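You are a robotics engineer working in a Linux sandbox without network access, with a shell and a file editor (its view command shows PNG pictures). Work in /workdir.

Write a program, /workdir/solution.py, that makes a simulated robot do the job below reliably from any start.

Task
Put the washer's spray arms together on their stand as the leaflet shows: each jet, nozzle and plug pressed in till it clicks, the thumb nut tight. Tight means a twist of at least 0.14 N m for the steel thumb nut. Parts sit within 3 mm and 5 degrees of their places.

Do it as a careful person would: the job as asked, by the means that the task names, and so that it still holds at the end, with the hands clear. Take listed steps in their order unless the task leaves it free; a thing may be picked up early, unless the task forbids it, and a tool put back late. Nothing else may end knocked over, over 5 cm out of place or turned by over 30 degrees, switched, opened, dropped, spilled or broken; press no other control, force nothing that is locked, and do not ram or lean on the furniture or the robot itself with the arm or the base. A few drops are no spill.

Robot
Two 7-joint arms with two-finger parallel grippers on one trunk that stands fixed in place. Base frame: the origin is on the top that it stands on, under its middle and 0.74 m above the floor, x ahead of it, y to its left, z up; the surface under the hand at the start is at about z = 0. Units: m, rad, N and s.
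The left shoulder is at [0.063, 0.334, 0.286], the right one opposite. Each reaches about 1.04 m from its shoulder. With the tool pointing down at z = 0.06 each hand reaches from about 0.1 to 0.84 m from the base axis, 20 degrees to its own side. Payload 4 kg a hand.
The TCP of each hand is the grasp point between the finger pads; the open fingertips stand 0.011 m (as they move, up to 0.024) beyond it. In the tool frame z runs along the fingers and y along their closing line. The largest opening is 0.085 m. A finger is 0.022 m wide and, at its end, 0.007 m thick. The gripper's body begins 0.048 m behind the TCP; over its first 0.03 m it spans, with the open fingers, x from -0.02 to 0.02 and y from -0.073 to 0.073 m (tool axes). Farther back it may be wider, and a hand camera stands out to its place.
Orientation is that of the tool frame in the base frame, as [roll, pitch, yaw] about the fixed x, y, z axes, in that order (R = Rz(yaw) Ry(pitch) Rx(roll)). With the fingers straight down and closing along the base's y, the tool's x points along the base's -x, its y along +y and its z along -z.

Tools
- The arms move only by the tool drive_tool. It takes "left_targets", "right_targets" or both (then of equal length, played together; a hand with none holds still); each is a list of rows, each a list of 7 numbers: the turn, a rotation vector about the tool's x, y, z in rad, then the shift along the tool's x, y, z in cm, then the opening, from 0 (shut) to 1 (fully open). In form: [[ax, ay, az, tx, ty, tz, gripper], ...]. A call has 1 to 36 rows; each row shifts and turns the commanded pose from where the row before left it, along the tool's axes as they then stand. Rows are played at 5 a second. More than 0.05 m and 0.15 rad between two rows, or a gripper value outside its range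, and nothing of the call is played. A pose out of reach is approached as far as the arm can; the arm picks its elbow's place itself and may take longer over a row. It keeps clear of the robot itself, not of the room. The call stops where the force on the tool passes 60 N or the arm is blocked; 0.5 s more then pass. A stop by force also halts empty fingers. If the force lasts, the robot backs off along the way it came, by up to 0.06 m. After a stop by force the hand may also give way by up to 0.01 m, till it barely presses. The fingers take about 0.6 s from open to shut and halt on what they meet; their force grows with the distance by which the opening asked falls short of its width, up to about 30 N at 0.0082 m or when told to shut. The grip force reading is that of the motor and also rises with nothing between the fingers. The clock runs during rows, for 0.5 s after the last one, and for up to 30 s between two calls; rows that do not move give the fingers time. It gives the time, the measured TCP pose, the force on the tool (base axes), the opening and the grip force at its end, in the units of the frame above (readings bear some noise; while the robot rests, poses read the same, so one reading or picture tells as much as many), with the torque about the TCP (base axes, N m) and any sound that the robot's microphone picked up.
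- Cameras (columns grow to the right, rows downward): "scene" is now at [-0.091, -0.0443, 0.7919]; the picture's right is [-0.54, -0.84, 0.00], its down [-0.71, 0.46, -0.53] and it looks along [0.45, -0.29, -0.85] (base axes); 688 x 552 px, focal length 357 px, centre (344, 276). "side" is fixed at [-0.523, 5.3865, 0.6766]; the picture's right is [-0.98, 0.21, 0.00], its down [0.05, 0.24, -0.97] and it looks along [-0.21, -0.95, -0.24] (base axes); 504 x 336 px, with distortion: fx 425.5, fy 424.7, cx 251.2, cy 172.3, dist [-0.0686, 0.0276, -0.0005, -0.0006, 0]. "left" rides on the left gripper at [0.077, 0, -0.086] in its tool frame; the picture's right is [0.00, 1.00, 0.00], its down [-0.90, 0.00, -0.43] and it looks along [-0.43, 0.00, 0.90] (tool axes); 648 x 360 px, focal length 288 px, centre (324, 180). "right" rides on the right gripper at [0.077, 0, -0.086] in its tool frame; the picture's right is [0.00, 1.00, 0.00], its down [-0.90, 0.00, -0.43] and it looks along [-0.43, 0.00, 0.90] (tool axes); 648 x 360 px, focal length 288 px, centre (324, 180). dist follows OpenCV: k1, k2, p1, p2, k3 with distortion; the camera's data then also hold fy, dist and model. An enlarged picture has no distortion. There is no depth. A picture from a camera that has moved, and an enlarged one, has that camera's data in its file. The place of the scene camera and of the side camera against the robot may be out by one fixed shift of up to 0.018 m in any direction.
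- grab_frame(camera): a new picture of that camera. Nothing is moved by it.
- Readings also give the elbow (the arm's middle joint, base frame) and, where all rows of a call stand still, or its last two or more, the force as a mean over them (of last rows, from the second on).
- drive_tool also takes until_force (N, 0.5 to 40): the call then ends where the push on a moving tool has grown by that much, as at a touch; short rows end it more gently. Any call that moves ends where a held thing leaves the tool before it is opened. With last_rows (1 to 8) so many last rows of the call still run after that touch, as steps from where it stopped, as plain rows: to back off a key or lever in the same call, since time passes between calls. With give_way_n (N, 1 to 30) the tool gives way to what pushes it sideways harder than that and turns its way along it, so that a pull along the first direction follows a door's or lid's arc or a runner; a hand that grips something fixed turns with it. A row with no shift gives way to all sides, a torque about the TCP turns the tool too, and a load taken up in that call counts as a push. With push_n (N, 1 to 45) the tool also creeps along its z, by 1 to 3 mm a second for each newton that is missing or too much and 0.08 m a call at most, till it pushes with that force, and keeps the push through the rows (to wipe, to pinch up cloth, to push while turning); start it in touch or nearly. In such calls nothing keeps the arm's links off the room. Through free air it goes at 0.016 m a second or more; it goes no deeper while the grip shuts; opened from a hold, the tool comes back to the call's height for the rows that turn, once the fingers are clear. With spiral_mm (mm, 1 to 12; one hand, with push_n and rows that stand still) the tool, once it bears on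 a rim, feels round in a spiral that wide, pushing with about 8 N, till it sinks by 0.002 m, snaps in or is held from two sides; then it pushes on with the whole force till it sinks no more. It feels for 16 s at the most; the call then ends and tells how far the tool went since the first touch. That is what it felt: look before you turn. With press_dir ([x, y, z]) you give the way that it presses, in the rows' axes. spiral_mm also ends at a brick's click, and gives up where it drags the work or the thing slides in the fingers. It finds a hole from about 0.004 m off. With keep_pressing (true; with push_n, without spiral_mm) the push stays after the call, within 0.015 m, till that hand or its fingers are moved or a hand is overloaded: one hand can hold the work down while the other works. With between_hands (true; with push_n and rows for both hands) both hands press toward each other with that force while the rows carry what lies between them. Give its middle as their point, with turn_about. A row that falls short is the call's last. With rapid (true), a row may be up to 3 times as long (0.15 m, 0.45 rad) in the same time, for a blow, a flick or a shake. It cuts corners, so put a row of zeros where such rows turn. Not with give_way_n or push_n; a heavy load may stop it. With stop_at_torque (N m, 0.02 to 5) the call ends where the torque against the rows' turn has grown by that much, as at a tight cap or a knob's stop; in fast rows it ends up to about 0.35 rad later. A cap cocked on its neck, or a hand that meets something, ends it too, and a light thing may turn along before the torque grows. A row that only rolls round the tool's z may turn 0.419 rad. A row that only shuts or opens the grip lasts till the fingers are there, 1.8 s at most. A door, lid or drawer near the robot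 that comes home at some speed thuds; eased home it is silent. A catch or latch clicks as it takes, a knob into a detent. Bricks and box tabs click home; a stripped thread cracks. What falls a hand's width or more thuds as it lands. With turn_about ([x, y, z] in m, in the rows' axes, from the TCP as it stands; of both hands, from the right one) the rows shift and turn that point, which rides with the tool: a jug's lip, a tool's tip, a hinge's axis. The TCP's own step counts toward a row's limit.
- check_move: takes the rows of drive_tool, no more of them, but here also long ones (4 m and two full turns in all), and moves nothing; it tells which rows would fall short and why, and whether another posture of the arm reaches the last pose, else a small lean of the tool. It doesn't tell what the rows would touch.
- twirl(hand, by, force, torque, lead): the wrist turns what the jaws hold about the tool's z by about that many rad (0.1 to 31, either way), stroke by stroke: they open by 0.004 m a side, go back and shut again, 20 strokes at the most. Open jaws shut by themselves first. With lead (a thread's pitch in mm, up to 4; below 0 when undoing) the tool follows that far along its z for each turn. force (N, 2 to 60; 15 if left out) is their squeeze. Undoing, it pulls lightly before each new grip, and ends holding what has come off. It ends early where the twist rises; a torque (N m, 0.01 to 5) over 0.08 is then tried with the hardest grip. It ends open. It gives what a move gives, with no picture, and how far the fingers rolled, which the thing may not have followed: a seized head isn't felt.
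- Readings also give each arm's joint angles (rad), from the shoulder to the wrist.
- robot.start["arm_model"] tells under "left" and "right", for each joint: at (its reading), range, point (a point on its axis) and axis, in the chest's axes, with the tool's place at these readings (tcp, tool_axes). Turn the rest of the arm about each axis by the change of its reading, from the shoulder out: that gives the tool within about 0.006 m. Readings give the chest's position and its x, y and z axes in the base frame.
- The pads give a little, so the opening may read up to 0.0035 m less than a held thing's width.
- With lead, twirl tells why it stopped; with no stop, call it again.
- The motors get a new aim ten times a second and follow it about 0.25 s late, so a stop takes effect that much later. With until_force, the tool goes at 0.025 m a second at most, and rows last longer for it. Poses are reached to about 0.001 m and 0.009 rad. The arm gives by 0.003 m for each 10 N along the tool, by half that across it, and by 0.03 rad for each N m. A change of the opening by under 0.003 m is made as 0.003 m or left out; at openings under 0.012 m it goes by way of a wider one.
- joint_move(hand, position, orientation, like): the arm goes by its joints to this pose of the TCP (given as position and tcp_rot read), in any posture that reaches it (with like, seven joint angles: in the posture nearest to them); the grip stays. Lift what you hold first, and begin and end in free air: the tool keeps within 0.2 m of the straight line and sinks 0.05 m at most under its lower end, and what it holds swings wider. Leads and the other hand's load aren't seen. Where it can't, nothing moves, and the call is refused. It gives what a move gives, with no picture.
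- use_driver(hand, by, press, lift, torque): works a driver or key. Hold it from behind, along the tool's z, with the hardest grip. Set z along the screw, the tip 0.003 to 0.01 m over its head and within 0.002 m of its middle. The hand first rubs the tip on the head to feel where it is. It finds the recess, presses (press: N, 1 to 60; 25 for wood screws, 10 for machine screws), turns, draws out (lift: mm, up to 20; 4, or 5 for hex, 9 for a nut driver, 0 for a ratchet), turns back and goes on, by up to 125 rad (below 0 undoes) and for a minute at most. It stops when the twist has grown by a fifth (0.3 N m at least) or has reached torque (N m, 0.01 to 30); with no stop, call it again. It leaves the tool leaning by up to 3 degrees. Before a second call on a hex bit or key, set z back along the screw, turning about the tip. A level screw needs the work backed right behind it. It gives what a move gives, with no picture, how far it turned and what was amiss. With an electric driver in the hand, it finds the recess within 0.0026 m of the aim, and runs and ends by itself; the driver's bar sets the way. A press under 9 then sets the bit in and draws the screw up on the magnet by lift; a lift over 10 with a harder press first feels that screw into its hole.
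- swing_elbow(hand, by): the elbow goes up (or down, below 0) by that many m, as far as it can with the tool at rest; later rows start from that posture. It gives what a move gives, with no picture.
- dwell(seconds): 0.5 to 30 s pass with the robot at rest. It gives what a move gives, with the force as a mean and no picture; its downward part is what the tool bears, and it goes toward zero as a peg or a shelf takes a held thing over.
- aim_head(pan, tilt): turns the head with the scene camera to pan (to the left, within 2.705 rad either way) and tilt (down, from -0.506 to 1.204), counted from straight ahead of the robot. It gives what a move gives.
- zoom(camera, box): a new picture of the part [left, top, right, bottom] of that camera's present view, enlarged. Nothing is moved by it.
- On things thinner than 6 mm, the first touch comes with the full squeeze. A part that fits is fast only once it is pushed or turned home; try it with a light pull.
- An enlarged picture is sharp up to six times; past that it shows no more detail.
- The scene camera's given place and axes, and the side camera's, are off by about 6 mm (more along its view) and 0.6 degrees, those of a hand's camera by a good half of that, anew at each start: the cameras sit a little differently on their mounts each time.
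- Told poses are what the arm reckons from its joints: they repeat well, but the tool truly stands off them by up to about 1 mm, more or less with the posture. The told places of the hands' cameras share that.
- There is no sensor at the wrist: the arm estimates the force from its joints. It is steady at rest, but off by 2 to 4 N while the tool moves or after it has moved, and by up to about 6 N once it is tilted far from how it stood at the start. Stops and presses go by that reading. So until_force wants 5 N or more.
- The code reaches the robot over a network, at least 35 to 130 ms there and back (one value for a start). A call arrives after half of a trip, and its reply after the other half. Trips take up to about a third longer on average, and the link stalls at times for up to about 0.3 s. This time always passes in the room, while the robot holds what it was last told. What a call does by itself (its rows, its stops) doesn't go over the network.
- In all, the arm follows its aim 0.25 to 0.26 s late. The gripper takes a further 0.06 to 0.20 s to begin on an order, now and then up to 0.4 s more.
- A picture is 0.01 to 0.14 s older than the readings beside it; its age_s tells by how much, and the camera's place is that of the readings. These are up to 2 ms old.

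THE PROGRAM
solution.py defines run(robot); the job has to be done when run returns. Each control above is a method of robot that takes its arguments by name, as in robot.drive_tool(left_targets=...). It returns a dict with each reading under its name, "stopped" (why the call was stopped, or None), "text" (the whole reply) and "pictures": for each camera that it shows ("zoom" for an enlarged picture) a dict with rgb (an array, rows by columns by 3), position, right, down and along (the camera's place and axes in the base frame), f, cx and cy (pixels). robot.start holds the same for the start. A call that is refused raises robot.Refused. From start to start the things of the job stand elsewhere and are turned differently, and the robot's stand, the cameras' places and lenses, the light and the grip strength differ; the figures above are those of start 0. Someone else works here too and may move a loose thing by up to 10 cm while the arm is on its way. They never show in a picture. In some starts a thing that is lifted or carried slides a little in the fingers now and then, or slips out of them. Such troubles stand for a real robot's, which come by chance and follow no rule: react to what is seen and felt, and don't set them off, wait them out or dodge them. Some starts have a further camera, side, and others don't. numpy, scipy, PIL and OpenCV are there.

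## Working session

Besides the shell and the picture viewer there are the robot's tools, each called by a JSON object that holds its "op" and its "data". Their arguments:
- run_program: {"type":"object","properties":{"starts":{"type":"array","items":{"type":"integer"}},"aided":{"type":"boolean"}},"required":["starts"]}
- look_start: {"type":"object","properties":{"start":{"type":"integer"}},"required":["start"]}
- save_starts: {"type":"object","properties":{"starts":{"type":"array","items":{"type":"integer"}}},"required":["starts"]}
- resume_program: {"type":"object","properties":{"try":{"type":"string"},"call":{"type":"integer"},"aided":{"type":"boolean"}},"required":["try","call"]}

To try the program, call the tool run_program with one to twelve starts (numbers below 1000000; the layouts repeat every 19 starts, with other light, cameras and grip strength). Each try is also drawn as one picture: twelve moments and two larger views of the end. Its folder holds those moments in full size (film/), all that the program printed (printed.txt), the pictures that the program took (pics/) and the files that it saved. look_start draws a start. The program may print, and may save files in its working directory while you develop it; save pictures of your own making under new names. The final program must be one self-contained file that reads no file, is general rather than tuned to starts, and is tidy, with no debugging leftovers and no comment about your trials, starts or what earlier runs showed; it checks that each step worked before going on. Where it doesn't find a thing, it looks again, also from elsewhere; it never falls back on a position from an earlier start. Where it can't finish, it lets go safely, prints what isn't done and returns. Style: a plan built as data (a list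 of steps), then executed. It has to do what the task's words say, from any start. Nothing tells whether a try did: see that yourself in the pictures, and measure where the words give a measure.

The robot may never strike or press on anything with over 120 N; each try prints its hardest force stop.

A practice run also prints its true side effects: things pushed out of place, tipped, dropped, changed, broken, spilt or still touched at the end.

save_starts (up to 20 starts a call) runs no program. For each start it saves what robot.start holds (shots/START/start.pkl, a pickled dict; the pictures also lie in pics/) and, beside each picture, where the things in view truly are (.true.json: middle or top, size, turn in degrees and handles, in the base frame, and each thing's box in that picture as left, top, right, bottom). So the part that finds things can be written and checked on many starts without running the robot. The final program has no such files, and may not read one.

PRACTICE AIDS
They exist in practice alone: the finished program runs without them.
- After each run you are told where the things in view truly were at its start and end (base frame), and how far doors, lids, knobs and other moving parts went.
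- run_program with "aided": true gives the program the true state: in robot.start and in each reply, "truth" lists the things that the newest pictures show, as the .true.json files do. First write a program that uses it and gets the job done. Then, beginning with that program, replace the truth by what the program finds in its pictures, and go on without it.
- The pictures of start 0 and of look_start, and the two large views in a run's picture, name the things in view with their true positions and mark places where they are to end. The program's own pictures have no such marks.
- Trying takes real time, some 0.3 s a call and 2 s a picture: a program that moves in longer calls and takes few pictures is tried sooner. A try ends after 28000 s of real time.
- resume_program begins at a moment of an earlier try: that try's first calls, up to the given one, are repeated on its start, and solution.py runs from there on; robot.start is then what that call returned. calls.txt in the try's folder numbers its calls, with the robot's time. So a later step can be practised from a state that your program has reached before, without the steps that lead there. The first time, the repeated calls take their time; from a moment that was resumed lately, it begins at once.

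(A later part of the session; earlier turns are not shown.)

```bash
cd /workdir && cat src/72_planner.py src/74_gauges.py
```

```text
# ---------------------------------------------------------------- choosing arms, grasps and poses

HOVER_GAP = 0.008
DROP = 0.012  # how high over the table a part may be let go
SWEEP_LEANS = (0.0, 0.15, -0.15, 0.4, -0.4, 0.6, -0.6, -0.72, 0.8, 1.0, 1.15)
ROUNDABOUT = 20.0  # the cost of a berth from which a part has to be moved once more

# The tool goes straight from `hover` to `pose` with the fingers at `opening`; from the hover its camera sees `watch`.
# It then takes the thing by a grasp, or else sweeps it along a way. The other hand has to bear on the point `brace`.
Move = namedtuple("Move", "cost arm pose hover opening watch thing grasp way brace", defaults=((), *[None] * 4))


def seat_hover(seat):
    """How high over its seat a part is held to be lined up."""
    return seat.kind.stem + HOVER_GAP if seat.kind.form == "peg" else SPINDLE_TOP + 0.02 - seat.pose.p[2]


def held_by(move):
    """The thing that a move takes, in the tool's frame; a sleeve's upper end is the one toward the hand."""
    kind, pose = move.thing.kind, move.pose.inverse() * move.grasp.lie
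    is_upside_down = kind is SLEEVE and pose.R[2, 2] > 0
    return Thing(kind, pose * Pose((0.0, 0.0, kind.height), about_y(math.pi)) if is_upside_down else pose)


def manner(move):
    """A key that is the same for all moves after which an arm holds a part alike."""
    held = held_by(move)
    return move.arm, *np.round(20 * held.axis), *np.round(500 * held.pose.p)


class Planner:
    """Ranks the moves that are possible on the bench as it is known now, with the other arm at home or on post."""

    def __init__(self, bench, arms, shunned, extra=()):
        self.bench, self.shunned, self.extra = bench, shunned, list(extra)
        self.arms = [arm for arm in arms if arm.is_calibrated and arm.post is None]
        self.feet = [arm.foot for arm in arms]
        self.obstacles = {arm: arm.obstacles(arm.other.resting_body(), extra) for arm in arms}
        self.seat_costs = {}

    def journey(self, arm, pose):
        distance, angle = arm.pose.apart(pose)
        return 0.6 * min(distance, 0.3) + 0.25 * min(angle, 0.6) + 0.05 * angle + 0.4 * (not arm.other.is_parked)

    def strain(self, move, obstacles=None):
        """What a move costs by its nearness to things and to the joints' ends; None if it cannot be made."""
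        arm, (for_hand, for_links) = move.arm, obstacles or self.obstacles[move.arm]
        ease = arm.ease(move.pose, for_links)
        if ease < 0.06 or hand_gap(move.pose, move.opening, for_hand) < 0.0003:
            return None
        ease, gap = min(ease, arm.ease(move.hover, for_links)), 0.005
        if ease < 0.06 or len(move.watch) and for_hand.hide(move.hover.out(arm.mount.p), move.watch).any():
            return None
        lifted = move.pose.shifted(0.005 * unit(move.hover.p - move.pose.p))
        for pose in [lifted] + straight(lifted, move.hover, 0.012):
            gap = min(gap, hand_gap(pose, move.opening, for_hand))
            if gap < 0.0003:
                return None
        failures = sum(one.arm is arm and one.pose.is_near(move.pose, 0.02, 0.1) for one in self.shunned)
        return 3 * max(0.0, 0.4 - ease) + 200 * (0.005 - gap) + 1.5 * failures if failures < 3 else None

    def ranked(self, moves, strain=None):
        """The possible ones of the moves, the cheapest first; each is examined only when it may be next."""
        waiting = []
        for number, move in enumerate(sorted(moves, key=lambda move: move.cost)):
            while waiting and waiting[0][0] <= move.cost:
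                yield heapq.heappop(waiting)[-1]
            extra = (strain or self.strain)(move)
            if extra is not None:
                heapq.heappush(waiting, (move.cost + extra, number, move._replace(cost=move.cost + extra)))
        yield from (entry[-1] for entry in sorted(waiting))

    def best(self, moves, strain=None):
        return next((move for move in self.ranked(moves, strain)
                     if move.brace is None or move.arm.other.post or any(self.bracings(move))), None)

    # fitting

    def brace(self, seat):
        """Where the light rinse arm has to be held down, if a push on the seat would tip it over its saddle."""
        outward, saddle = (seat.pose.p - self.bench.stand.p) * LEVEL, SADDLES[1][0] / 1000
        if seat.kind is NOZZLE and np.linalg.norm(outward) > saddle:
            return seat.pose.p - outward - saddle * unit(outward)
        return None

    def seatings(self, arm, held, width, seat, from_here=True):
        """Moves that bring a held part to its seat. A peg that is already in the hand may go in a little aslant."""
        kind, tool, tip = seat.kind, held.pose.inverse(), Pose(-seat.kind.stem * UP)
        if held.axis[2] > (-0.98 if kind is NUT else -0.5):
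            return
        turns = (0.0, math.pi) if kind.form == "bar" else YAWS - yaw_and_lean(tool)[0] - seat.pose.yaw
        slants = (0.0, 0.07, -0.07) if kind.form == "peg" and from_here else (0.0,)
        watch = seat.pose.out([0.004 * heading(a) + 0.0015 * UP for a in YAWS[::6]]) if kind.form == "peg" else ()
        for angle, slant in itertools.product(turns, slants):
            goal = seat.pose * flat_pose(0, 0, angle) * tip * Pose(R=turn(slant * tool.R[:, 1])) * tip.inverse()
            pose, short = placing(held, width, goal.raised(0.25 * kind.stem), seat.pose.p[2])
            if short < (0.75 * kind.stem - 0.003 if kind.form == "peg" else 0.004):
                hover = (goal * tool).raised(seat_hover(seat))
                cost = self.journey(arm, hover) + 30 * abs(slant) if from_here else 0.0
                yield Move(cost, arm, pose, hover, width + 0.007, watch, brace=self.brace(seat))

    def seat_cost(self, move, seat):
        """What it costs to fit a part that was taken by this move; None if that cannot be done."""
        key = manner(move)
        if key not in self.seat_costs:
            best = self.best(self.seatings(move.arm, held_by(move), move.grasp.width, seat, from_here=False))
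            self.seat_costs[key] = best and best.cost
        return self.seat_costs[key]

    def touches(self, arms, point):
        """Moves that set the shut fingers just over a point."""
        for arm, yaw, lean in itertools.product(arms, YAWS, (0.0, 0.35, -0.35, 0.7, -0.7)):
            axes = tool_axes(yaw, lean)
            tip = (-np.sign(lean) * (PAD_HALF_WIDTH - 0.001), 0.0, fingertip(0.0))
            pose = Pose(point + 0.002 * UP - axes @ tip, axes)
            hover = pose.raised(0.024)
            yield Move(self.journey(arm, hover) + 1.5 * abs(lean), arm, pose, hover, 0.0)

    def presses(self, peg, seat):
        """Moves that set the shut fingers on the head of a peg that stands in its hole."""
        top = peg.pose.out((0.0, 0.0, peg.kind.height))
        return [move._replace(watch=[top + 0.002 * UP], brace=self.brace(seat)) for move in self.touches(self.arms, top)]

    def bracings(self, move):
        """The moves by which the other hand can bear on the work during a move, the cheapest first."""
        worker = [solid for pose in (move.hover, move.pose) for solid in move.arm.body(pose, move.opening)]
        obstacles = move.arm.other.obstacles(moved(worker, Pose(), 0.015), self.extra)
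        return self.ranked(self.touches([move.arm.other], move.brace), lambda touch: self.strain(touch, obstacles))

    def turnings(self, seat):
        """Moves that set the open fingers round the nut."""
        width = 2 * seat.kind.radius
        for arm, yaw in itertools.product(self.arms, YAWS):
            pose = Pose(seat.pose.p, tool_axes(yaw)).raised(0.004 + fingertip(width))
            yield Move(self.journey(arm, pose), arm, pose, pose.raised(0.036), width + 0.014)

    def viewings(self, seat):
        """Moves from which a camera shows a seat on the spindle."""
        for arm, yaw, lean in itertools.product(self.arms, YAWS, (-0.2, -0.4)):
            pose = Pose(seat.pose.p, tool_axes(yaw, lean)).at_height(SPINDLE_TOP + 0.04)
            watch = [seat.middle + (seat.kind.radius + 0.003) * heading(yaw)]
            yield Move(self.journey(arm, pose), arm, pose, pose, arm.opening, watch)

    # taking and laying down

    def picks(self, thing, source=all_grasps, from_here=True):
        """Moves that take a thing by the grasps of a source."""
        watch = [(*thing.middle[:2], thing.points[:, 2].max() + 0.001)]
        rise = 0.09 if thing.kind.form == "bar" else 0.035
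        level = self.bench.level_under(thing)
        for grasp in source(thing, level if thing.foot < level + 0.004 else thing.foot):
            hovers = [(0.0, grasp.pose.raised(rise))]
            if grasp.pose.R[2, 2] > -0.95:
                hovers.append((0.3, grasp.pose.shifted(-(rise + 0.01) * grasp.pose.R[:, 2])))
            for arm, (slanted, hover), (narrow, gap) in itertools.product(self.arms, hovers, ((0.0, 0.012), (0.3, 0.007))):
                cost = grasp.cost + slanted + narrow + (self.journey(arm, hover) if from_here else 0.0)
                yield Move(cost, arm, grasp.pose, hover, grasp.width + gap, watch, thing, grasp)

    def direct_pick(self, things, seat, from_here=True):
        """The best move that takes one of the things in such a way that it can be fitted at once."""
        def strain(move):
            costs = [self.seat_cost(move, seat)]
            costs += [self.strain(move)] if costs[0] is not None else []
            return None if None in costs else sum(costs)

        return self.best([move for thing in things for move in self.picks(thing, fitting_grasps, from_here)], strain)

    def berths(self, seat, origin):
        """Free places on the table, each with the cost of going by it, where a part lies well to be fitted."""
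        bench, kind, goal = self.bench, seat.kind, seat.pose.p
        solids = Solids(bench.solids() + self.extra + self.feet)
        spots = bench.stand.out(Chart(WORK_AREA[0] + 0.1, WORK_AREA[1] - 0.1, 0.04).points(0.0).reshape(-1, 3))
        spots = spots[solids.distances(spots).min(0) > 0.045]
        detours = np.linalg.norm(spots - origin, axis=1) + 1.3 * np.linalg.norm(spots - goal, axis=1)
        found = []
        for index in np.argsort(detours):
            for angle in YAWS[::2] if kind.form != "washer" else (0.0,):
                lying = resting(kind, spots[index], heading(angle), 0.0)
                thing = Thing(kind, lying if kind.form == "peg" else flat_pose(*spots[index, :2], angle))
                if solids.clearance(thing.points) > 0.025 and bench.holds(thing.points, 0.05).all():
                    pick = self.direct_pick([thing], seat, from_here=False)
                    found.append(((pick.cost if pick else ROUNDABOUT) + 2 * detours[index], thing))
            if sum(cost < ROUNDABOUT for cost, _ in found) > (25 if kind.form == "washer" else 90):
                break
        return found

    def shut_in(self, kind):
        """The loose parts of a kind that lie too close to the extra solids to be taken with ease."""
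        near = [thing for thing in self.bench.of_kind(kind) if Solids(self.extra).clearance(thing.points, 0, 0.1) < 0.1]
        picks = [self.best(self.picks(thing, from_here=False)) for thing in near]
        return [thing for thing, pick in zip(near, picks) if pick is None or pick.cost > 0.8]

    def layings(self, arm, held, width, berths, start, drop=DROP):
        """Moves that lay a held part down at one of the berths, letting go no more than `drop` over it."""
        for cost, berth in berths:
            if held.kind.form == "washer":
                goals = [berth.pose * flat_pose(0, 0, angle) for angle in YAWS[::3]]
            else:
                goals = rolled(held, berth.pose) if berth.is_lying else [berth.pose]
            for goal in goals:
                pose, short = placing(held, width, goal.raised(0.0003), 0.0)
                if short < drop:
                    yield Move(cost + 0.15 * start.apart(pose)[1] + 600 * short, arm, pose, pose.raised(0.03),
                               width + 0.01, (), Thing(held.kind, goal))

    def shifting_pick(self, things, berths, source=all_grasps):
        """The best move that takes one of the things in such a way that it can be laid down at a berth; where that
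        can be, right down and at a berth from which it can be fitted."""
        ranked = self.ranked(move for thing in things for move in self.picks(thing, source))
        handy = [berth for berth in berths if berth[0] < ROUNDABOUT]
        for moves, usable, drop in zip(itertools.tee(ranked, 3), (handy, handy, berths), (0.003, DROP, DROP)):
            tried = set()
            for move in moves:
                if manner(move) not in tried:
                    if self.best(self.layings(move.arm, held_by(move), move.grasp.width, usable, move.pose, drop)):
                        return move
                    tried.add(manner(move))
        return None

    def free_ways(self, thing):
        """The ways along which a thing, which this planner does not know of, may be pushed to where it can be taken."""
        solids = Solids(self.bench.solids() + self.extra + self.feet)
        body = thing.points[thing.points[:, 2] > thing.foot + 0.003]
        least = min(0.0, solids.clearance(body) - 0.001)
        for angle in YAWS[::2]:
            for length in np.arange(0.015, 0.15, 0.015):
                after = Thing(thing.kind, thing.pose.shifted(length * heading(angle)))
                if solids.clearance(body + length * heading(angle)) < least or not self.bench.holds(after.middle):
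                    break
                if length > 0.025 and solids.clearance(after.points + 0.01 * UP) > 0.008:
                    if any(self.strain(move) is not None for move in self.picks(after, from_here=False)):
                        yield (length + 0.015) * heading(angle)
                        break

    def sweeps(self, thing, ways):
        """Moves that set the shut fingers behind a thing, to push it along one of the ways; best with a flat side."""
        level, top, fingers = self.bench.level_under(thing), thing.points[:, 2].max(), hand_balls(0)[0][0]
        middle = (thing.points.min(0) + thing.points.max(0)) / 2
        for yaw, lean in itertools.product(YAWS, SWEEP_LEANS):
            over = pinch(middle, level + 0.002, yaw, lean, 0.0)
            tips = over.out(fingers)
            tips = tips[tips[:, 2] < top + 0.002]
            for way, aside in itertools.product(ways, (0.0, 0.007, -0.007)):
                along, across = unit(way), cross(UP, unit(way))
                foremost = tips[tips @ along > (tips @ along).max() - 0.003].mean(0)
                pose = over.shifted(((thing.points @ along).min() - (tips @ along).max() - 0.004) * along
                                    + ((middle - foremost) @ across + aside) * across)
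                skew = abs(math.sin(2 * (yaw - math.atan2(way[1], way[0]))))
                cost = 20 * np.linalg.norm(way) + abs(lean) + 50 * abs(aside) + 2 * skew
                for arm, hover in itertools.product(self.arms, (pose.raised(0.035), pose.shifted(-0.045 * pose.R[:, 2]))):
                    yield Move(cost + self.journey(arm, hover), arm, pose, hover, 0.0, [(*middle[:2], top + 0.001)],
                               thing, way=way)

    def freeing_sweep(self, thing):
        """The best move that pushes a thing which no grasp reaches to where one does."""
        with self.bench.without(thing):
            others = Planner(self.bench, self.arms, self.shunned, self.extra)
            ways = list(others.free_ways(thing))

        def strain(move):
            end, (for_hand, for_links) = move.pose.shifted(move.way), others.obstacles[move.arm]
            is_free = all(hand_gap(pose, 0.0, for_hand) > 0.0005 for pose in straight(move.pose, end, 0.008))
            return self.strain(move) if is_free and move.arm.ease(end, for_links) > 0.06 else None

        return self.best(self.sweeps(thing, ways), strain)

    def way_out(self, things, berths):
        """The best move that gets one of the things out of a tight spot: a pick, or else a sweep."""
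        small = [thing for thing in things if thing.kind.form != "bar"]
        return (self.shifting_pick(things, berths) or self.shifting_pick(small, berths, tight_grasps)
                or next(filter(None, map(self.freeing_sweep, small)), None))
# ---------------------------------------------------------------- measuring at the stand

TOPPLED = 0.72


def measure_hold(arm, view, screen=()):
    """How the held part truly lies between the fingers: about as it was taken, or else swivelled far from that."""
    held, shape = arm.held, arm.held.kind.shape
    screen = finger_solids(arm.width) + palm_solids(arm.width) + moved(screen, arm.pose.inverse())
    own = view.seen_from(arm.pose, Solids(screen))
    skew, size_doubt = (0.05, 0.04) if held.kind.form == "peg" else (0.01, 0.01)
    twists = freedom((0.0012, 0.0004, 0.0012), (skew, 0.1, skew))

    def search(pitches, rolls, prior):
        poses = [swivelled(held, arm.width, pitch, roll).pose for pitch in pitches for roll in rolls]
        starts = [held.pose] + scan(shape, poses, [own], (0.006, 0.0, 0.006), 0.0008, count=3)
        return best_fit(shape, starts, [own], twists, None, (12, 8, 5, 3, 2), prior, size_doubt)

    near = search(np.linspace(-0.09, 0.09, 7) if held.kind.form == "bar" else np.linspace(-0.4, 0.4, 9), [0.0], held.pose)
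    if near.support > 0.55:
        return near
    rolls = np.linspace(-0.2, 0.2, 5) if held.kind.form == "peg" else [0.0]
    far = search(np.linspace(-0.8, 0.8, 41 if held.kind.form == "bar" else 17), rolls, None)
    return far if far.support > max(near.support + 0.12, 0.5) else near


def measure_seat(bench, view, seat):
    """Where a view shows a seat: by the arm that has the hole, or by the stand and what sits on its spindle."""
    if seat.kind.form == "peg":
        last = max(number for number, thing in enumerate(bench.fitted) if thing.kind.form == "bar")
        marks = bench.fitted[last:]
        twists = freedom((0.001, 0.001, 0.0007), (0.003, 0.003, 0.01))
    else:
        marks = [thing for thing in bench.fitted if thing.kind.form == "washer"][-1:]
        twists = freedom((0.0015, 0.0015, 0.0007), (0.002, 0.002, 0.005))
    frame = Pose(seat.pose.p)
    shapes = [thing.kind.shape.at(frame.inverse() * thing.pose) for thing in marks]
    others = solids_of(thing for thing in bench.fitted + bench.loose if thing not in marks)
    if seat.kind.form == "peg":
        others += moved(STAND.solids, bench.stand)
    else:
        shapes.append(STAND.at(frame.inverse() * bench.stand))
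    shape, screen = sum(shapes[1:], shapes[0]), Solids(others)
    starts = [frame] + scan(shape, [frame], [view], (0.004, 0.004, 0.0), 0.0008, screen, count=2)
    result = best_fit(shape, starts, [view], twists, screen, prior=frame)
    return result._replace(pose=result.pose * frame.inverse() * seat.pose)


def measure_hole(bench, view, peg, shown):
    """Where a view shows the rim of a hole that is about at a pose, with a held peg near it."""
    rim = bore(0, 0, 0, HOLE_RADII[peg.kind is NOZZLE], 0.0004)
    small = solids_of(thing for thing in [peg] + bench.fitted + bench.loose if thing.kind.form != "bar")
    screen = Solids(moved(STAND.solids, bench.stand) + [solid._replace(half=solid.half + 0.0008) for solid in small])
    starts = [shown] + scan(rim, [shown], [view], (0.004, 0.004, 0.0), 0.0004, screen, count=5)
    return best_fit(rim, starts, [view], freedom((0.002, 0.002, 0.0)), screen, (4, 3, 2), shown, 0.02)


def measure_seated(bench, view, seat, most):
    """A part on its spindle or in its hole, no more than `most` over its seat; the seat; and the height between."""
    covered = copy.copy(view)
    covered.screen = Solids(view.screen.members + seat.solids() + moved(seat.solids(), Pose(most * UP / 2)))
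    shown = measure_seat(bench, covered, seat).pose
    screen = Solids(moved(STAND.solids, bench.stand) + solids_of(bench.fitted + bench.loose))
    starts = scan(seat.kind.shape, [shown.raised(most / 2)], [view], (0, 0, most / 2 + 0.001), 0.0006, screen, count=3)
    result = best_fit(seat.kind.shape, starts, [view], freedom((0.0004, 0.0004, 0.002), (0.03, 0.03, 0.01)), screen)
    ends = [(side * seat.kind.half_length * (seat.kind.form == "bar"), 0.0, 0.0) for side in (1, -1)]
    return result, shown, float(shown.into(result.pose.out(ends))[:, 2].max())


def measure_toppled(view, seat):
    """A peg that has keeled over in the mouth of its hole."""
    lift = seat.kind.radius * math.sin(TOPPLED)
    leaning = Pose((0.001 + lift * math.tan(TOPPLED), 0.0, lift), about_y(TOPPLED))
    starts = scan(seat.kind.shape, [seat.pose * flat_pose(0, 0, yaw) * leaning for yaw in YAWS], [view],
                  (0.003, 0.003, 0.0), 0.0008, count=4)
    return best_fit(seat.kind.shape, starts, [view], freedom((0.001, 0.001, 0.0005), (0.1, 0.1, 0.1)))
```

```bash
cd /workdir && cat dev/env.py dev/hooks.py; cat dev/build.sh; ls runs | tail -20
```

```text
import glob,pickle,json,time,sys
from PIL import Image
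for _f in sorted(glob.glob('/workdir/src/*.py')): exec(compile(open(_f).read(),_f,'exec'))
np.set_printoptions(precision=3,suppress=True,linewidth=170)
def start(s): return pickle.load(open(f'/workdir/shots/{s}/start.pkl','rb'))
def sheet(ims,cols,out='/workdir/pics/m.png'):
    h=max(i.shape[0] for i in ims);w=max(i.shape[1] for i in ims);W=np.zeros((h*((len(ims)+cols-1)//cols),w*cols,3),np.uint8)
    for k,i in enumerate(ims):
        if i.ndim==2:i=np.dstack([i]*3)
        W[k//cols*h:k//cols*h+i.shape[0],k%cols*w:k%cols*w+i.shape[1]]=np.clip(i,0,255)
    Image.fromarray(W).save(out)
def overlay(view,items,gain=1.5,up=1,crop=None):
    im=cv2.resize(np.clip(view.rgb*gain,0,255).astype(np.uint8),None,fx=up,fy=up,interpolation=cv2.INTER_CUBIC);allp=[]
    for it in items:
        shape,pose=it[:2];_,px,n,w,_=visible_edges(shape,pose,view,it[2] if len(it)>2 else None);allp.append(px)
        for (u,v),ww in zip((px+.5)*up-.5,w): im[int(round(v)),int(round(u))]=(255,0,255) if ww>.6 else (0,255,255)
    if crop:
        px=np.vstack(allp)*up;c=(px.min(0)+px.max(0))/2;x0=int(np.clip(c[0]-crop[0]/2,0,im.shape[1]-crop[0]));y0=int(np.clip(c[1]-crop[1]/2,0,im.shape[0]-crop[1]));im=im[y0:y0+crop[1],x0:x0+crop[0]]
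    return im
def residuals(shape,pose,view,screen=None,reach=3):
    pts,px,n,w,_=visible_edges(shape,pose,view,screen)
    if len(pts)<1: return pts,px,n,w,np.zeros(0),np.zeros(0)
    pl,st=edge_candidates(view,px,n,reach);m=st*np.exp(-.5*(pl/(.6*reach))**2);b=m.argmax(1);e=np.arange(len(b))
    return pts,px,n,w,pl[e,b],m[e,b]
def bundle(build,x0,sig,iters=(6,4,3,3,2,2),verbose=True,fsc=.5):
    """build(x)->[(shape,pose,view,screen)]; x: dict; sig: dict of prior sigmas. Point identity via nearest 3D match."""
    from scipy.spatial import cKDTree
    names=list(sig);x=dict(x0)
    for reach in iters:
        base=build(x);R=[residuals(*b,reach=reach) for b in base];J=[]
        for k in names:
            h=sig[k]*0.01;x2=dict(x);x2[k]+=h;col=[]
            for b,r in zip(build(x2),R):
                if len(r[0])==0: continue
                p2=b[1].out(b[0].edges(b[1].into(b[2].eye.p))[0]);d,i=cKDTree(p2).query(r[0]);dv=((b[2].pixels(p2[i])-r[1])*r[2]).sum(1)/0.01
                dv[d>0.0003]=0;col.append(dv)
            J.append(np.concatenate(col))
        J=np.array(J).T;res=np.concatenate([r[4] for r in R]);w0=np.concatenate([r[3]*r[5] for r in R]);st=np.array([(x[k]-x0[k])/sig[k] for k in names]);d=np.zeros(len(names))
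        for _ in range(5):
            w=w0/(1+((res-J@d)/max(fsc,reach*.25))**2)/.5**2*.3;H=J.T@(J*w[:,None])+np.eye(len(names));d=np.linalg.solve(H,J.T@(w*res)-st)
        for k,dd in zip(names,d): x[k]+=dd*sig[k]
    sd=np.sqrt(np.diag(np.linalg.inv(H)))
    if verbose: print(' '.join('%s=%.2f(%.2f)'%(k,x[k],s*sig[k]) for k,s in zip(names,sd) if k[0]!='_'),'| rms %.2f sup %.2f'%(np.sqrt(np.average((res-J@d)**2,weights=w)),w0.sum()/np.concatenate([r[3] for r in R]).sum()))
    return x
def P6(x,k): return Pose(np.array([x[k+c] for c in 'xyz'])/1000,turn(np.radians([x[k+c] for c in 'abc'])))
def add6(x,sig,k,sp,sr):
    for c in 'xyz': x[k+c]=0.;sig[k+c]=sp
    for c in 'abc': x[k+c]=0.;sig[k+c]=sr
class _U(pickle.Unpickler):
    def persistent_load(s,k): return None if k[0]=='none' else globals()[k[1]] if k[0]=='cls' else next(x for x in KINDS if x.name==k[1])
def states(run,tags=None):
    run=glob.glob(f'/workdir/runs/{run}*')[0]
    with open(run+'/states.pkl','rb') as f:
        while True:
            try: d=_U(f).load()
            except EOFError: return
            if tags is None or d['tag'] in tags: d['run']=run;yield d
def view_of(d):
    v=d['view'];rgb=np.array(Image.open(zooms(d['run'])[getattr(v,'pic',d['pic'])]))
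    return View(dict(rgb=rgb,f=v.f,cx=v.centre[0]+.5,cy=v.centre[1]+.5),v.eye,v.screen)
def zooms(run): return sorted(glob.glob(glob.glob(run if run[0]=='/' else f'/workdir/runs/{run}*')[0]+'/pics/*_zoom.png'),key=lambda f:int(f.split('/')[-1].split('_')[0]))
def mocked(name):
    with open('/tmp/mock/%s.pkl'%name,'rb') as f:
        while True:
            try: yield _U(f).load()
            except EOFError: return
def why(P,move):
    arm,(fh,fl)=move.arm,P.obstacles[move.arm]
    if arm.chain.slack(arm.chain.posture(move.pose))<.06: return 'reach'
    if arm.ease(move.pose,fl)<.06: return 'links'
    if hand_gap(move.pose,move.opening,fh)<.0003: return 'hand'
    if arm.ease(move.hover,fl)<.06: return 'uplinks'
    if len(move.watch) and fh.hide(move.hover.out(arm.mount.p),move.watch).any(): return 'view'
    return 'ok' if P.strain(move) is not None else 'gap'
from collections import Counter
def ptxt(p): y,l=yaw_and_lean(p);return '%s yaw %.0f lean %.0f'%(np.round(p.p*1000),math.degrees(y),math.degrees(l))
def fit_of(s):
    sc=next(states('021_start0' if s==0 else '038_start%d'%s if s<7 else '039_start%d'%s,('surveyed',)))['scout'];f=Fitter(sc.bench,sc.arms,sc)
    for a in sc.arms: a.is_calibrated=True
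    f.seats={p:Thing(p.kind,f.bench.stand*flat_pose(p.x/1000,p.y/1000,p.yaw,p.z/1000)) for p in LEAFLET_ORDER}
    return f
def show_holds(cases,cols=2,gain=1.3,refit=False):
    ims=[]
    for run,pics in cases:
        for d in states(run,('hold',)):
            if d['pic'] in pics:
                v=view_of(d);arm=d['arm'];r=measure_hold(arm,v) if refit else d['result']
                own=v.seen_from(arm.pose,Solids(finger_solids(arm.width)+palm_solids(arm.width)))
                im=overlay(own,[(arm.held.kind.shape,r.pose)],gain=gain)
                cv2.putText(im,'%s %d %.2f'%(run[4:],d['pic'],r.support),(5,20),0,.6,(0,255,0),1);ims.append(im)
    sheet(ims,cols)
# development hooks: log and state dumps
import pickle, time, io, builtins, traceback, os
np.set_printoptions(precision=1, suppress=True, linewidth=200)
STOP_AT = RESUME = ONLY = None
class _G: n = 0; log = None; robot = None; arms = []; truth = None; fitter = None; clock = 0; t0 = 0; cpu = 0; pic = -1
def LOG(*a):
    builtins.print('#%d %.0fs' % (_G.n, _G.clock), *a, file=_G.log); _G.log.flush()
def print(*a):
    builtins.print('#%d' % _G.n, *a); LOG('!!', *a)
class _Proxy:
    def __init__(s, r): s.r = r; s.start = r.start; s.Refused = r.Refused
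    def __getattr__(s, name):
        def f(**k):
            try: r = getattr(s.r, name)(**k)
            except s.Refused as e: LOG('REFUSED', name, e); raise
            _G.n += 1; _G.clock = r.get('clock', _G.clock)
            if r.get('truth') is not None and r.get('pictures'): _G.truth = r['truth']
            if name == 'zoom': _G.pic += 1
            ex = [l for l in r['text'].split('\n') if not any(l.startswith(p) for p in ('clock', 'left_', 'right_', 'chest', 'head', 'right joints', 'left joints'))]
            if name == 'check_move':
                if 'fall short' in r['text']: LOG('check', r['text'][:200])
            elif name != 'zoom' and (ex or name not in ('drive_tool', 'joint_move')): LOG('>>', name, {a: b for a, b in k.items() if 'targets' not in a}, ex)
            return r
        return f
class _P(pickle.Pickler):
    def persistent_id(s, o):
        if isinstance(o, Kind): return ('kind', o.name)
        if isinstance(o, type) and globals().get(o.__name__) is o and o.__name__ != 'Rotation': return ('cls', o.__name__)
        if isinstance(o, _Proxy) or isinstance(o, np.ndarray) and o.ndim == 3 and o.size > 100000: return ('none', 0)
def dump(tag, **state):
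    with open('states.pkl', 'ab') as f: _P(f).dump(dict(tag=tag, n=_G.n, pic=_G.pic, truth=_G.truth, **state))
def bare(view):
    v = copy.copy(view); v.fields = {}; v.rgb = v.smooth = v.log = None; return v
def true_of(kind, p):
    T = [t for t in _G.truth or [] if t['name'].split()[-1] == kind.name.split()[-1] and (kind.form != 'bar' or kind.name in t['name'])]
    if not T: return ''
    t = min(T, key=lambda t: np.linalg.norm(t['centre'] - p)); return 'true %s tilt %s yaw %s' % ((np.array(t['centre']) - p) * 1000, t['tilt'], t['yaw'])
def centre(kind, pose): return pose.out((0, 0, (kind.height + .006 * (kind is WASH_ARM) - kind.stem) / 2))
def wrap_(owner, name, after=None, before=None):
    old = owner[name] if isinstance(owner, dict) else getattr(owner, name)
    def new(*a, **k):
        if before: before(*a, **k)
        t = time.process_time(); r = old(*a, **k)
        if after: after(r, time.process_time() - t, *a, **k)
        return r
    if isinstance(owner, dict): owner[name] = new
    else: setattr(owner, name, new)
def pose_txt(p): y, l = yaw_and_lean(p); return '%s yaw %.0f lean %.0f' % (p.p * 1000, math.degrees(y), math.degrees(l))
def fit_txt(r): return 'sup %.2f seen %.2f size %.1f' % (r.support, r.seen, r.state[-1] * .7)
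def _hold(r, t, arm, view, *x):
    d = arm.held.pose.inverse() * r.pose; k = arm.held.kind
    LOG('  hold pic', _G.pic, fit_txt(r), 'moved', (r.pose.p - arm.held.pose.p) * 1000, np.degrees(turn_of(r.pose.R @ arm.held.pose.R.T)), true_of(k, centre(k, arm.pose * r.pose)))
    dump('hold', view=bare(view), arm=arm, result=r)
def _seat(r, t, bench, view, seat):
    LOG('  seat pic', _G.pic, fit_txt(r), 'shift', (r.pose.p - seat.pose.p) * 1000, 'yaw %.2f' % math.degrees(wrap(r.pose.yaw - seat.pose.yaw)))
    dump('seat', view=bare(view), bench=bench, seat=seat, result=r)
def _seated(r, t, bench, view, seat, most):
    LOG('  seated pic', _G.pic, fit_txt(r[0]), 'height %.1f' % (1000 * r[2]), 'tilt %.1f' % math.degrees(math.acos(min(1, r[0].pose.R[2, 2]))), true_of(seat.kind, centre(seat.kind, seat.pose)))
    dump('seated', view=bare(view), bench=bench, seat=seat, most=most, result=r)
wrap_(globals(), 'measure_hold', _hold); wrap_(globals(), 'measure_seat', _seat); wrap_(globals(), 'measure_seated', _seated)
wrap_(globals(), 'camera_mount', lambda r, t, p: LOG('mount', (r[0].p - CAMERA_MOUNT.p) * 1000, 'sup %.2f' % r[1]))
wrap_(Arm, 'look', lambda r, t, *a: setattr(r, 'pic', _G.pic))
def _take_in(s, focus=None): dump('survey', view=bare(s.view), bench=s.bench, focus=focus)
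def _took(r, t, s, focus=None):
    extra = ''
    if focus:
        c = [x for x in s.bench.of_kind(focus.kind) if np.linalg.norm(x.middle - focus.middle) < .03]
        extra = ['m%.2f %s %s' % (x.merit, (x.middle - focus.middle) * 1000, true_of(x.kind, centre(x.kind, x.pose))) for x in c]
    LOG('  survey pic', _G.pic, '%.1fs' % t, 'loose', len(s.bench.loose), 'boards', len(s.bench.boards), extra)
wrap_(Survey, 'take_in', _took, _take_in)
wrap_(Arm, 'travel', lambda r, t, a, goal, *x, **k: (t > 1.5 or not r or _G.far) and LOG(' travel', a.side, r, pose_txt(goal), '%.1fs' % t), lambda a, goal, *x, **k: setattr(_G, 'far', not a.pose.is_near(goal, .02, .2)))
wrap_(Arm, 'feel', lambda r, t, a, goal, *x: LOG(' feel short %.1f' % (1000 * r), 'F', a.force, 'w %.1f' % (1000 * a.width)))
_bd = Arm.bear_down
def _bear(a, point, course, steering):
    trace, p0 = [], a.measured().out(point)
    try:
        for sunk, load in _bd(a, point, course, steering):
            d = (a.measured().out(point) - p0) * 1000
            trace.append('%.1f:%.0f' % (1000 * sunk, load) + ('(%.1f,%.1f)' % tuple(d[:2]) if np.hypot(*d[:2]) > 1 else '')); yield sunk, load
    finally: LOG(' bear', a.side, ' '.join(trace[1:]))
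Arm.bear_down = _bear
def _sl(a, goal, step=0):
    import sys
    f = sys._getframe(2)
    if f.f_code.co_name == 'press' and 'felt' in f.f_locals: LOG(' felt %.1f' % (1000 * f.f_locals['felt']))
wrap_(Arm, 'slide', None, _sl)
wrap_(Fitter, 'grip', lambda r, t, f, m: LOG(' gripped', m.thing.kind.name, "%.2f" % yaw_and_lean(m.pose)[1], 'cost %.2f' % m.cost, 'w %.1f' % (1000 * m.arm.width)))
wrap_(Fitter, 'lay_down', lambda r, t, f, a, b: LOG(' laid down', f.bench.stand.into(f.bench.loose[-1].middle) * 1000))
wrap_(Planner, 'berths', lambda r, t, *a: LOG(' berths', len(r), '%.1fs' % t))
for _n in ('insert', 'thread'): wrap_(Fitter, _n, lambda r, t, *a: LOG(' lowered height', r and round(1000 * r, 1)))
wrap_(Fitter, 'sound', lambda r, t, f, a, s: LOG(' sound', r and a.pose.R[:, 1] @ (r.p - a.pose.p) * 1000, r and (r.p - a.pose.p) * 1000))
wrap_(Fitter, 'is_stuck', lambda r, t, f, a, s: LOG(' stuck', r))
wrap_(Fitter, 'twirl', lambda r, t, f, a, *x: LOG(' twirl', a.measured().p * 1000, a.joints, a.reading('elbow'), r['stopped']))
wrap_(Fitter, 'sweep', lambda r, t, f, m: LOG(' swept', m.thing.kind.name, m.way, pose_txt(m.pose)))
def _search(s, kind, count=1, near=None):
    LOG(' search', kind.name, count, near)
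    if time.time() - _G.t0 > LIMIT: raise SystemExit
    if near is None:
        _G.full += 1
        if _G.full > FULL_SEARCHES: raise SystemExit
_G.full = 0; FULL_SEARCHES = 1
wrap_(Scout, 'search', None, _search)
def _step(job, step):
    f = _G.fitter = job.fitter; LOG('STEP', step.what, step.arguments[0][1:4] if step.action is Job.fit else '', 'real %.0f cpu %.0f' % (time.time() - _G.t0, time.process_time()))
    if STOP_AT == -1 and step.action is Job.make_room: dump('step', fitter=f, seat=None); raise SystemExit
    if step.action is Job.fit:
        dump('step', fitter=f, seat=job.seats[step.arguments[0]])
        if STOP_AT is not None and len(f.bench.fitted) >= STOP_AT: raise SystemExit
    if time.time() - _G.t0 > LIMIT: raise SystemExit
LIMIT = 12000
wrap_(globals(), 'carry_out', None, _step)
def _leaflet(r, t, view):
    if r is not None and not hasattr(_G, 'leaf'):
        _G.leaf = 1; px = view.pixels((r.stand * r.leaflet).out(LEAFLET.creases[:, 0]))
        p = _G.robot.zoom(camera='scene', box=[float(x) for x in (*np.maximum(px.min(0) - 5, 0), *(px.max(0) + 5))])
        cv2.imwrite('leaflet.png', np.ascontiguousarray(p['pictures']['zoom']['rgb'][..., ::-1]))
wrap_(globals(), 'find_bench', _leaflet)
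def _surveyed(r, t, s, wanted):
    b = s.bench; LOG('stand', b.stand.p * 1000, 'yaw %.2f' % math.degrees(b.stand.yaw), 'leaflet', b.leaflet.p * 1000)
    LOG('found', [(k.name.split()[-1], ['%.2f' % x.merit for x in b.of_kind(k)]) for k in KINDS]); dump('surveyed', scout=s)
    print('counts', [len(b.of_kind(k)) for k in KINDS], len(b.boards))
wrap_(Scout, 'survey', _surveyed)
class _U(pickle.Unpickler):
    def persistent_load(s, k): return None if k[0] == 'none' else globals()[k[1]] if k[0] == 'cls' else next(x for x in KINDS if x.name == k[1])
def _resume(robot):
    import glob
    with open(glob.glob('/workdir/runs/%s*' % RESUME[0])[0] + '/states.pkl', 'rb') as f:
        while True:
            d = _U(f).load()
            if d['tag'] in ('step', 'surveyed') and d['n'] == RESUME[1]: break
    _G.pic = len(robot.start['pictures']) - 1 if 'zoom' in robot.start['pictures'] else -1
    _G.n = d['n']; old = d.get('fitter'); scout = old.scout if old else d['scout']
    for a in scout.arms: a.robot = robot
    job = Job.__new__(Job); job.robot, job.arms = robot, scout.arms
    job.scout = Scout(scout.bench, scout.arms); f = job.fitter = Fitter(scout.bench, scout.arms, job.scout)
    job.seats = {p: Thing(p.kind, f.bench.stand * flat_pose(p.x / 1000, p.y / 1000, p.yaw, p.z / 1000)) for p in LEAFLET_ORDER}
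    job.scout.calibrate()
    for i, step in enumerate(s for s in PLAN if s.action is Job.fit):
        if (ONLY is None or i in ONLY) and not any(np.linalg.norm(job.seats[step.arguments[0]].pose.p - t.pose.p) < .001 for t in f.bench.fitted):
            if not carry_out(job, step): break
    carry_out(job, LAST_STEP)
_run = run
def run(robot):
    _G.log = open('log.txt', 'w'); _G.t0 = time.time()
    _G.robot = _Proxy(robot)
    try: _resume(_G.robot) if RESUME else _run(_G.robot)
    except SystemExit: pass
    except Exception: LOG(traceback.format_exc()); raise
    finally: LOG('END real %.0f cpu %.0f' % (time.time() - _G.t0, time.process_time()))
#!/bin/bash
cd /workdir; python3 - "$@" <<'P'
import glob,sys
parts=[open(f).read().strip('\n') for f in sorted(glob.glob('src/*.py'))+sys.argv[1:]]
open('solution.py','w').write(parts[0]+'\n\n'+'\n\n\n'.join(parts[1:])+'\n')
P
python3 -c "import ast;ast.parse(open('/workdir/solution.py').read())"
041_start6
041_start7
041_start8
041_start9
042_start17
042_start4
042_start6
042_start8
043_start19
043_start20
043_start21
043_start22
043_start23
043_start24
043_start25
043_start26
043_start27
043_start28
043_start29
043_start30
```

```bash
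cd /workdir && awk -F'[# ]' '$2<75' runs/043_start27/log.txt | cut -c1-200 | tail -40; echo; awk -F'[# ]' '$2>735 && $2<790' runs/043_start29/log.txt | cut -c1-200
```

```text
#33 108s STEP keep the thumb nut within reach  real 319 cpu 58
#33 108s STEP keep the black end plug within reach  real 319 cpu 58
#33 108s STEP keep the orange jet within reach  real 319 cpu 58
#33 108s STEP keep the blue jet within reach  real 319 cpu 58
#33 108s STEP keep the red nozzle within reach  real 321 cpu 59
#33 108s STEP fit the bearing ring (0, 0, 24) real 321 cpu 59
#35 129s  travel left True [524.4  67.2  61.4] yaw -120 lean 38 0.2s
#37 129s   survey pic 19 1.5s loose 18 boards 2 ['m0.85 [ 3.4  1.6 -0.1] ']
#39 134s  travel left True [526.2  69.4  61.4] yaw -105 lean 38 0.0s
#41 137s  feel short 0.5 F [ 0.1 -1.1  1.9] w 48.3
#43 139s  gripped bearing ring 0.66 cost 0.74 w 34.8
#45 142s  travel left True [375.6   5.4 164.1] yaw -105 lean 38 0.3s
#47 142s   hold pic 20 sup 0.86 seen 0.89 size 0.3 moved [ 0.1 -0.1  0.5] [-0.  -0.4 -0. ] 
#47 142s   seat pic 20 sup 0.95 seen 0.04 size -0.1 shift [1.3 1.4 0. ] yaw 0.04
#50 144s   hold pic 21 sup 0.86 seen 0.89 size 0.2 moved [-0.3  0.   0.1] [-0.  -0.5 -0. ] 
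#50 144s   seat pic 21 sup 0.97 seen 0.04 size -0.1 shift [0.8 1.2 0.1] yaw -0.05
#55 151s  feel short 0.7 F [-0.9 -1.6  2.2] w 34.8
#55 151s  lowered height 0.4
#58 154s   seat pic 22 sup 0.85 seen 0.26 size 0.6 shift [ 0.5  0.8 -0.2] yaw -0.05
#58 154s   seated pic 22 sup 0.48 seen 0.92 size -0.3 height 10.2 tilt 0.3 
#58 154s  berths 26 71.4s
#58 154s !! fit the bearing ring: there is no way to take out the bearing ring
#58 154s  berths 26 80.9s
#58 154s  search bearing ring 2 None
#59 187s  travel left True [420.4  29.8 316.6] yaw -157 lean 15 0.2s
#61 187s   survey pic 24 6.7s loose 17 boards 2 
#61 187s   survey pic 24 6.9s loose 17 boards 2 
#62 203s  travel left True [ 303.8 -203.6  316.6] yaw -157 lean 15 0.1s
#64 203s   survey pic 26 3.5s loose 17 boards 2 
#64 203s   survey pic 26 5.4s loose 17 boards 2 
#65 222s  travel left True [321.3 395.8 316.6] yaw 68 lean 15 0.3s
#67 222s   survey pic 28 2.9s loose 17 boards 2 
#67 222s   survey pic 28 3.6s loose 17 boards 2 
#68 234s  travel left True [137.4 609.4 390. ] yaw 74 lean 0 0.1s
#69 238s  travel right True [ 436.9 -396.2  316.6] yaw -67 lean 15 0.2s
#71 238s   survey pic 30 1.1s loose 17 boards 2 
#71 238s   survey pic 30 2.7s loose 17 boards 2 
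#72 245s  travel right True [ 262.1 -512.5  316.6] yaw -112 lean 15 0.1s
#74 245s   survey pic 32 1.2s loose 17 boards 2 
#74 245s   survey pic 32 1.2s loose 17 boards 2 

#736 1346s  feel short 0.7 F [-0.1  1.6  2.8] w 26.0
#736 1346s  lowered height -0.0
#739 1348s   seat pic 95 sup 0.80 seen 0.14 size -0.4 shift [-0.2  0.5  0.2] yaw 0.14
#739 1348s   seated pic 95 sup 0.81 seen 0.81 size 0.3 height 1.8 tilt 0.0 
#739 1348s STEP fit the rinse arm (0, 0, 80) real 2657 cpu 409
#741 1366s  travel left True [  34.1 -175.9  118. ] yaw -178 lean 34 0.5s
#743 1366s   survey pic 96 2.1s loose 7 boards 2 ['m0.87 [ 0.1 -1.6  0.1] ']
#746 1375s  feel short 1.0 F [ 0.8 -0.5  1.1] w 35.9
#748 1378s  gripped rinse arm 0.60 cost 0.72 w 23.9
#750 1382s  travel left True [ 331.9 -101.2  165.4] yaw 180 lean 35 0.5s
#752 1382s   hold pic 97 sup 0.76 seen 0.58 size 1.0 moved [0.9 0.2 2.3] [ 0.2  1.4 -0.1] 
#752 1382s   seat pic 97 sup 0.67 seen 0.23 size -1.1 shift [0.2 0.4 0.5] yaw 0.14
#755 1383s   hold pic 98 sup 0.76 seen 0.58 size 0.5 moved [-0.4 -0.1  0.4] [ 0.  -0.2 -0. ] 
#755 1383s   seat pic 98 sup 0.62 seen 0.24 size -1.0 shift [0.6 0.3 0.5] yaw 0.10
#760 1389s  feel short 0.6 F [-2.   0.3  1.7] w 23.9
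#760 1389s  lowered height 0.3
#763 1390s   seat pic 99 sup 0.64 seen 0.35 size -0.5 shift [-0.3  0.6  0.2] yaw 0.06
#763 1390s   seated pic 99 sup 0.76 seen 0.71 size 0.3 height 4.1 tilt 1.2 
#763 1390s  berths 106 196.1s
#763 1390s !! fit the rinse arm: there is no way to take out the rinse arm
#763 1390s  berths 106 166.3s
#763 1390s  search rinse arm 2 None
#764 1423s  travel left True [303.8 -86.9 316.6] yaw -157 lean 15 0.1s
#766 1423s   survey pic 101 4.2s loose 7 boards 2 
#766 1423s   survey pic 101 2.8s loose 7 boards 2 
#767 1434s  travel left True [420.4 263.1 316.6] yaw -157 lean 15 0.1s
#769 1434s   survey pic 103 5.4s loose 7 boards 2 
#769 1434s   survey pic 103 4.0s loose 7 boards 2 
#770 1452s  travel left True [137.3 609.4 390. ] yaw 74 lean 0 0.3s
#771 1455s  travel right True [ 320.2 -512.9  316.6] yaw -67 lean 15 0.1s
#773 1455s   survey pic 105 2.3s loose 7 boards 2 
#773 1455s   survey pic 105 2.5s loose 7 boards 2 
#774 1464s  travel right True [ 262.1 -512.5  316.6] yaw -112 lean 15 0.2s
#776 1464s   survey pic 107 1.2s loose 7 boards 2 
#776 1464s   survey pic 107 1.5s loose 7 boards 2 
#777 1472s  travel right True [ 204.3 -581.6  390. ] yaw -60 lean 0 0.1s
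#778 1477s  travel left True [512.9 320.2 316.6] yaw 23 lean 15 0.1s
#780 1477s   survey pic 109 0.3s loose 7 boards 2 
#780 1477s   survey pic 109 0.3s loose 7 boards 2 
#781 1482s  travel left True [ 145.4 -162.5  316.6] yaw -112 lean 15 0.2s
#783 1482s   survey pic 111 3.6s loose 7 boards 2 
#783 1482s   survey pic 111 0.6s loose 7 boards 2 
#785 1497s  travel left True [-46.2 496.4 316.6] yaw -157 lean 15 0.4s
#787 1497s   survey pic 113 0.3s loose 7 boards 2 
#787 1497s   survey pic 113 0.2s loose 7 boards 2 
#788 1504s  travel left True [137.3 609.4 390. ] yaw 74 lean 0 0.1s
#789 1507s  travel right True [ 512.9 -379.8  316.6] yaw 23 lean 15 0.2s
```

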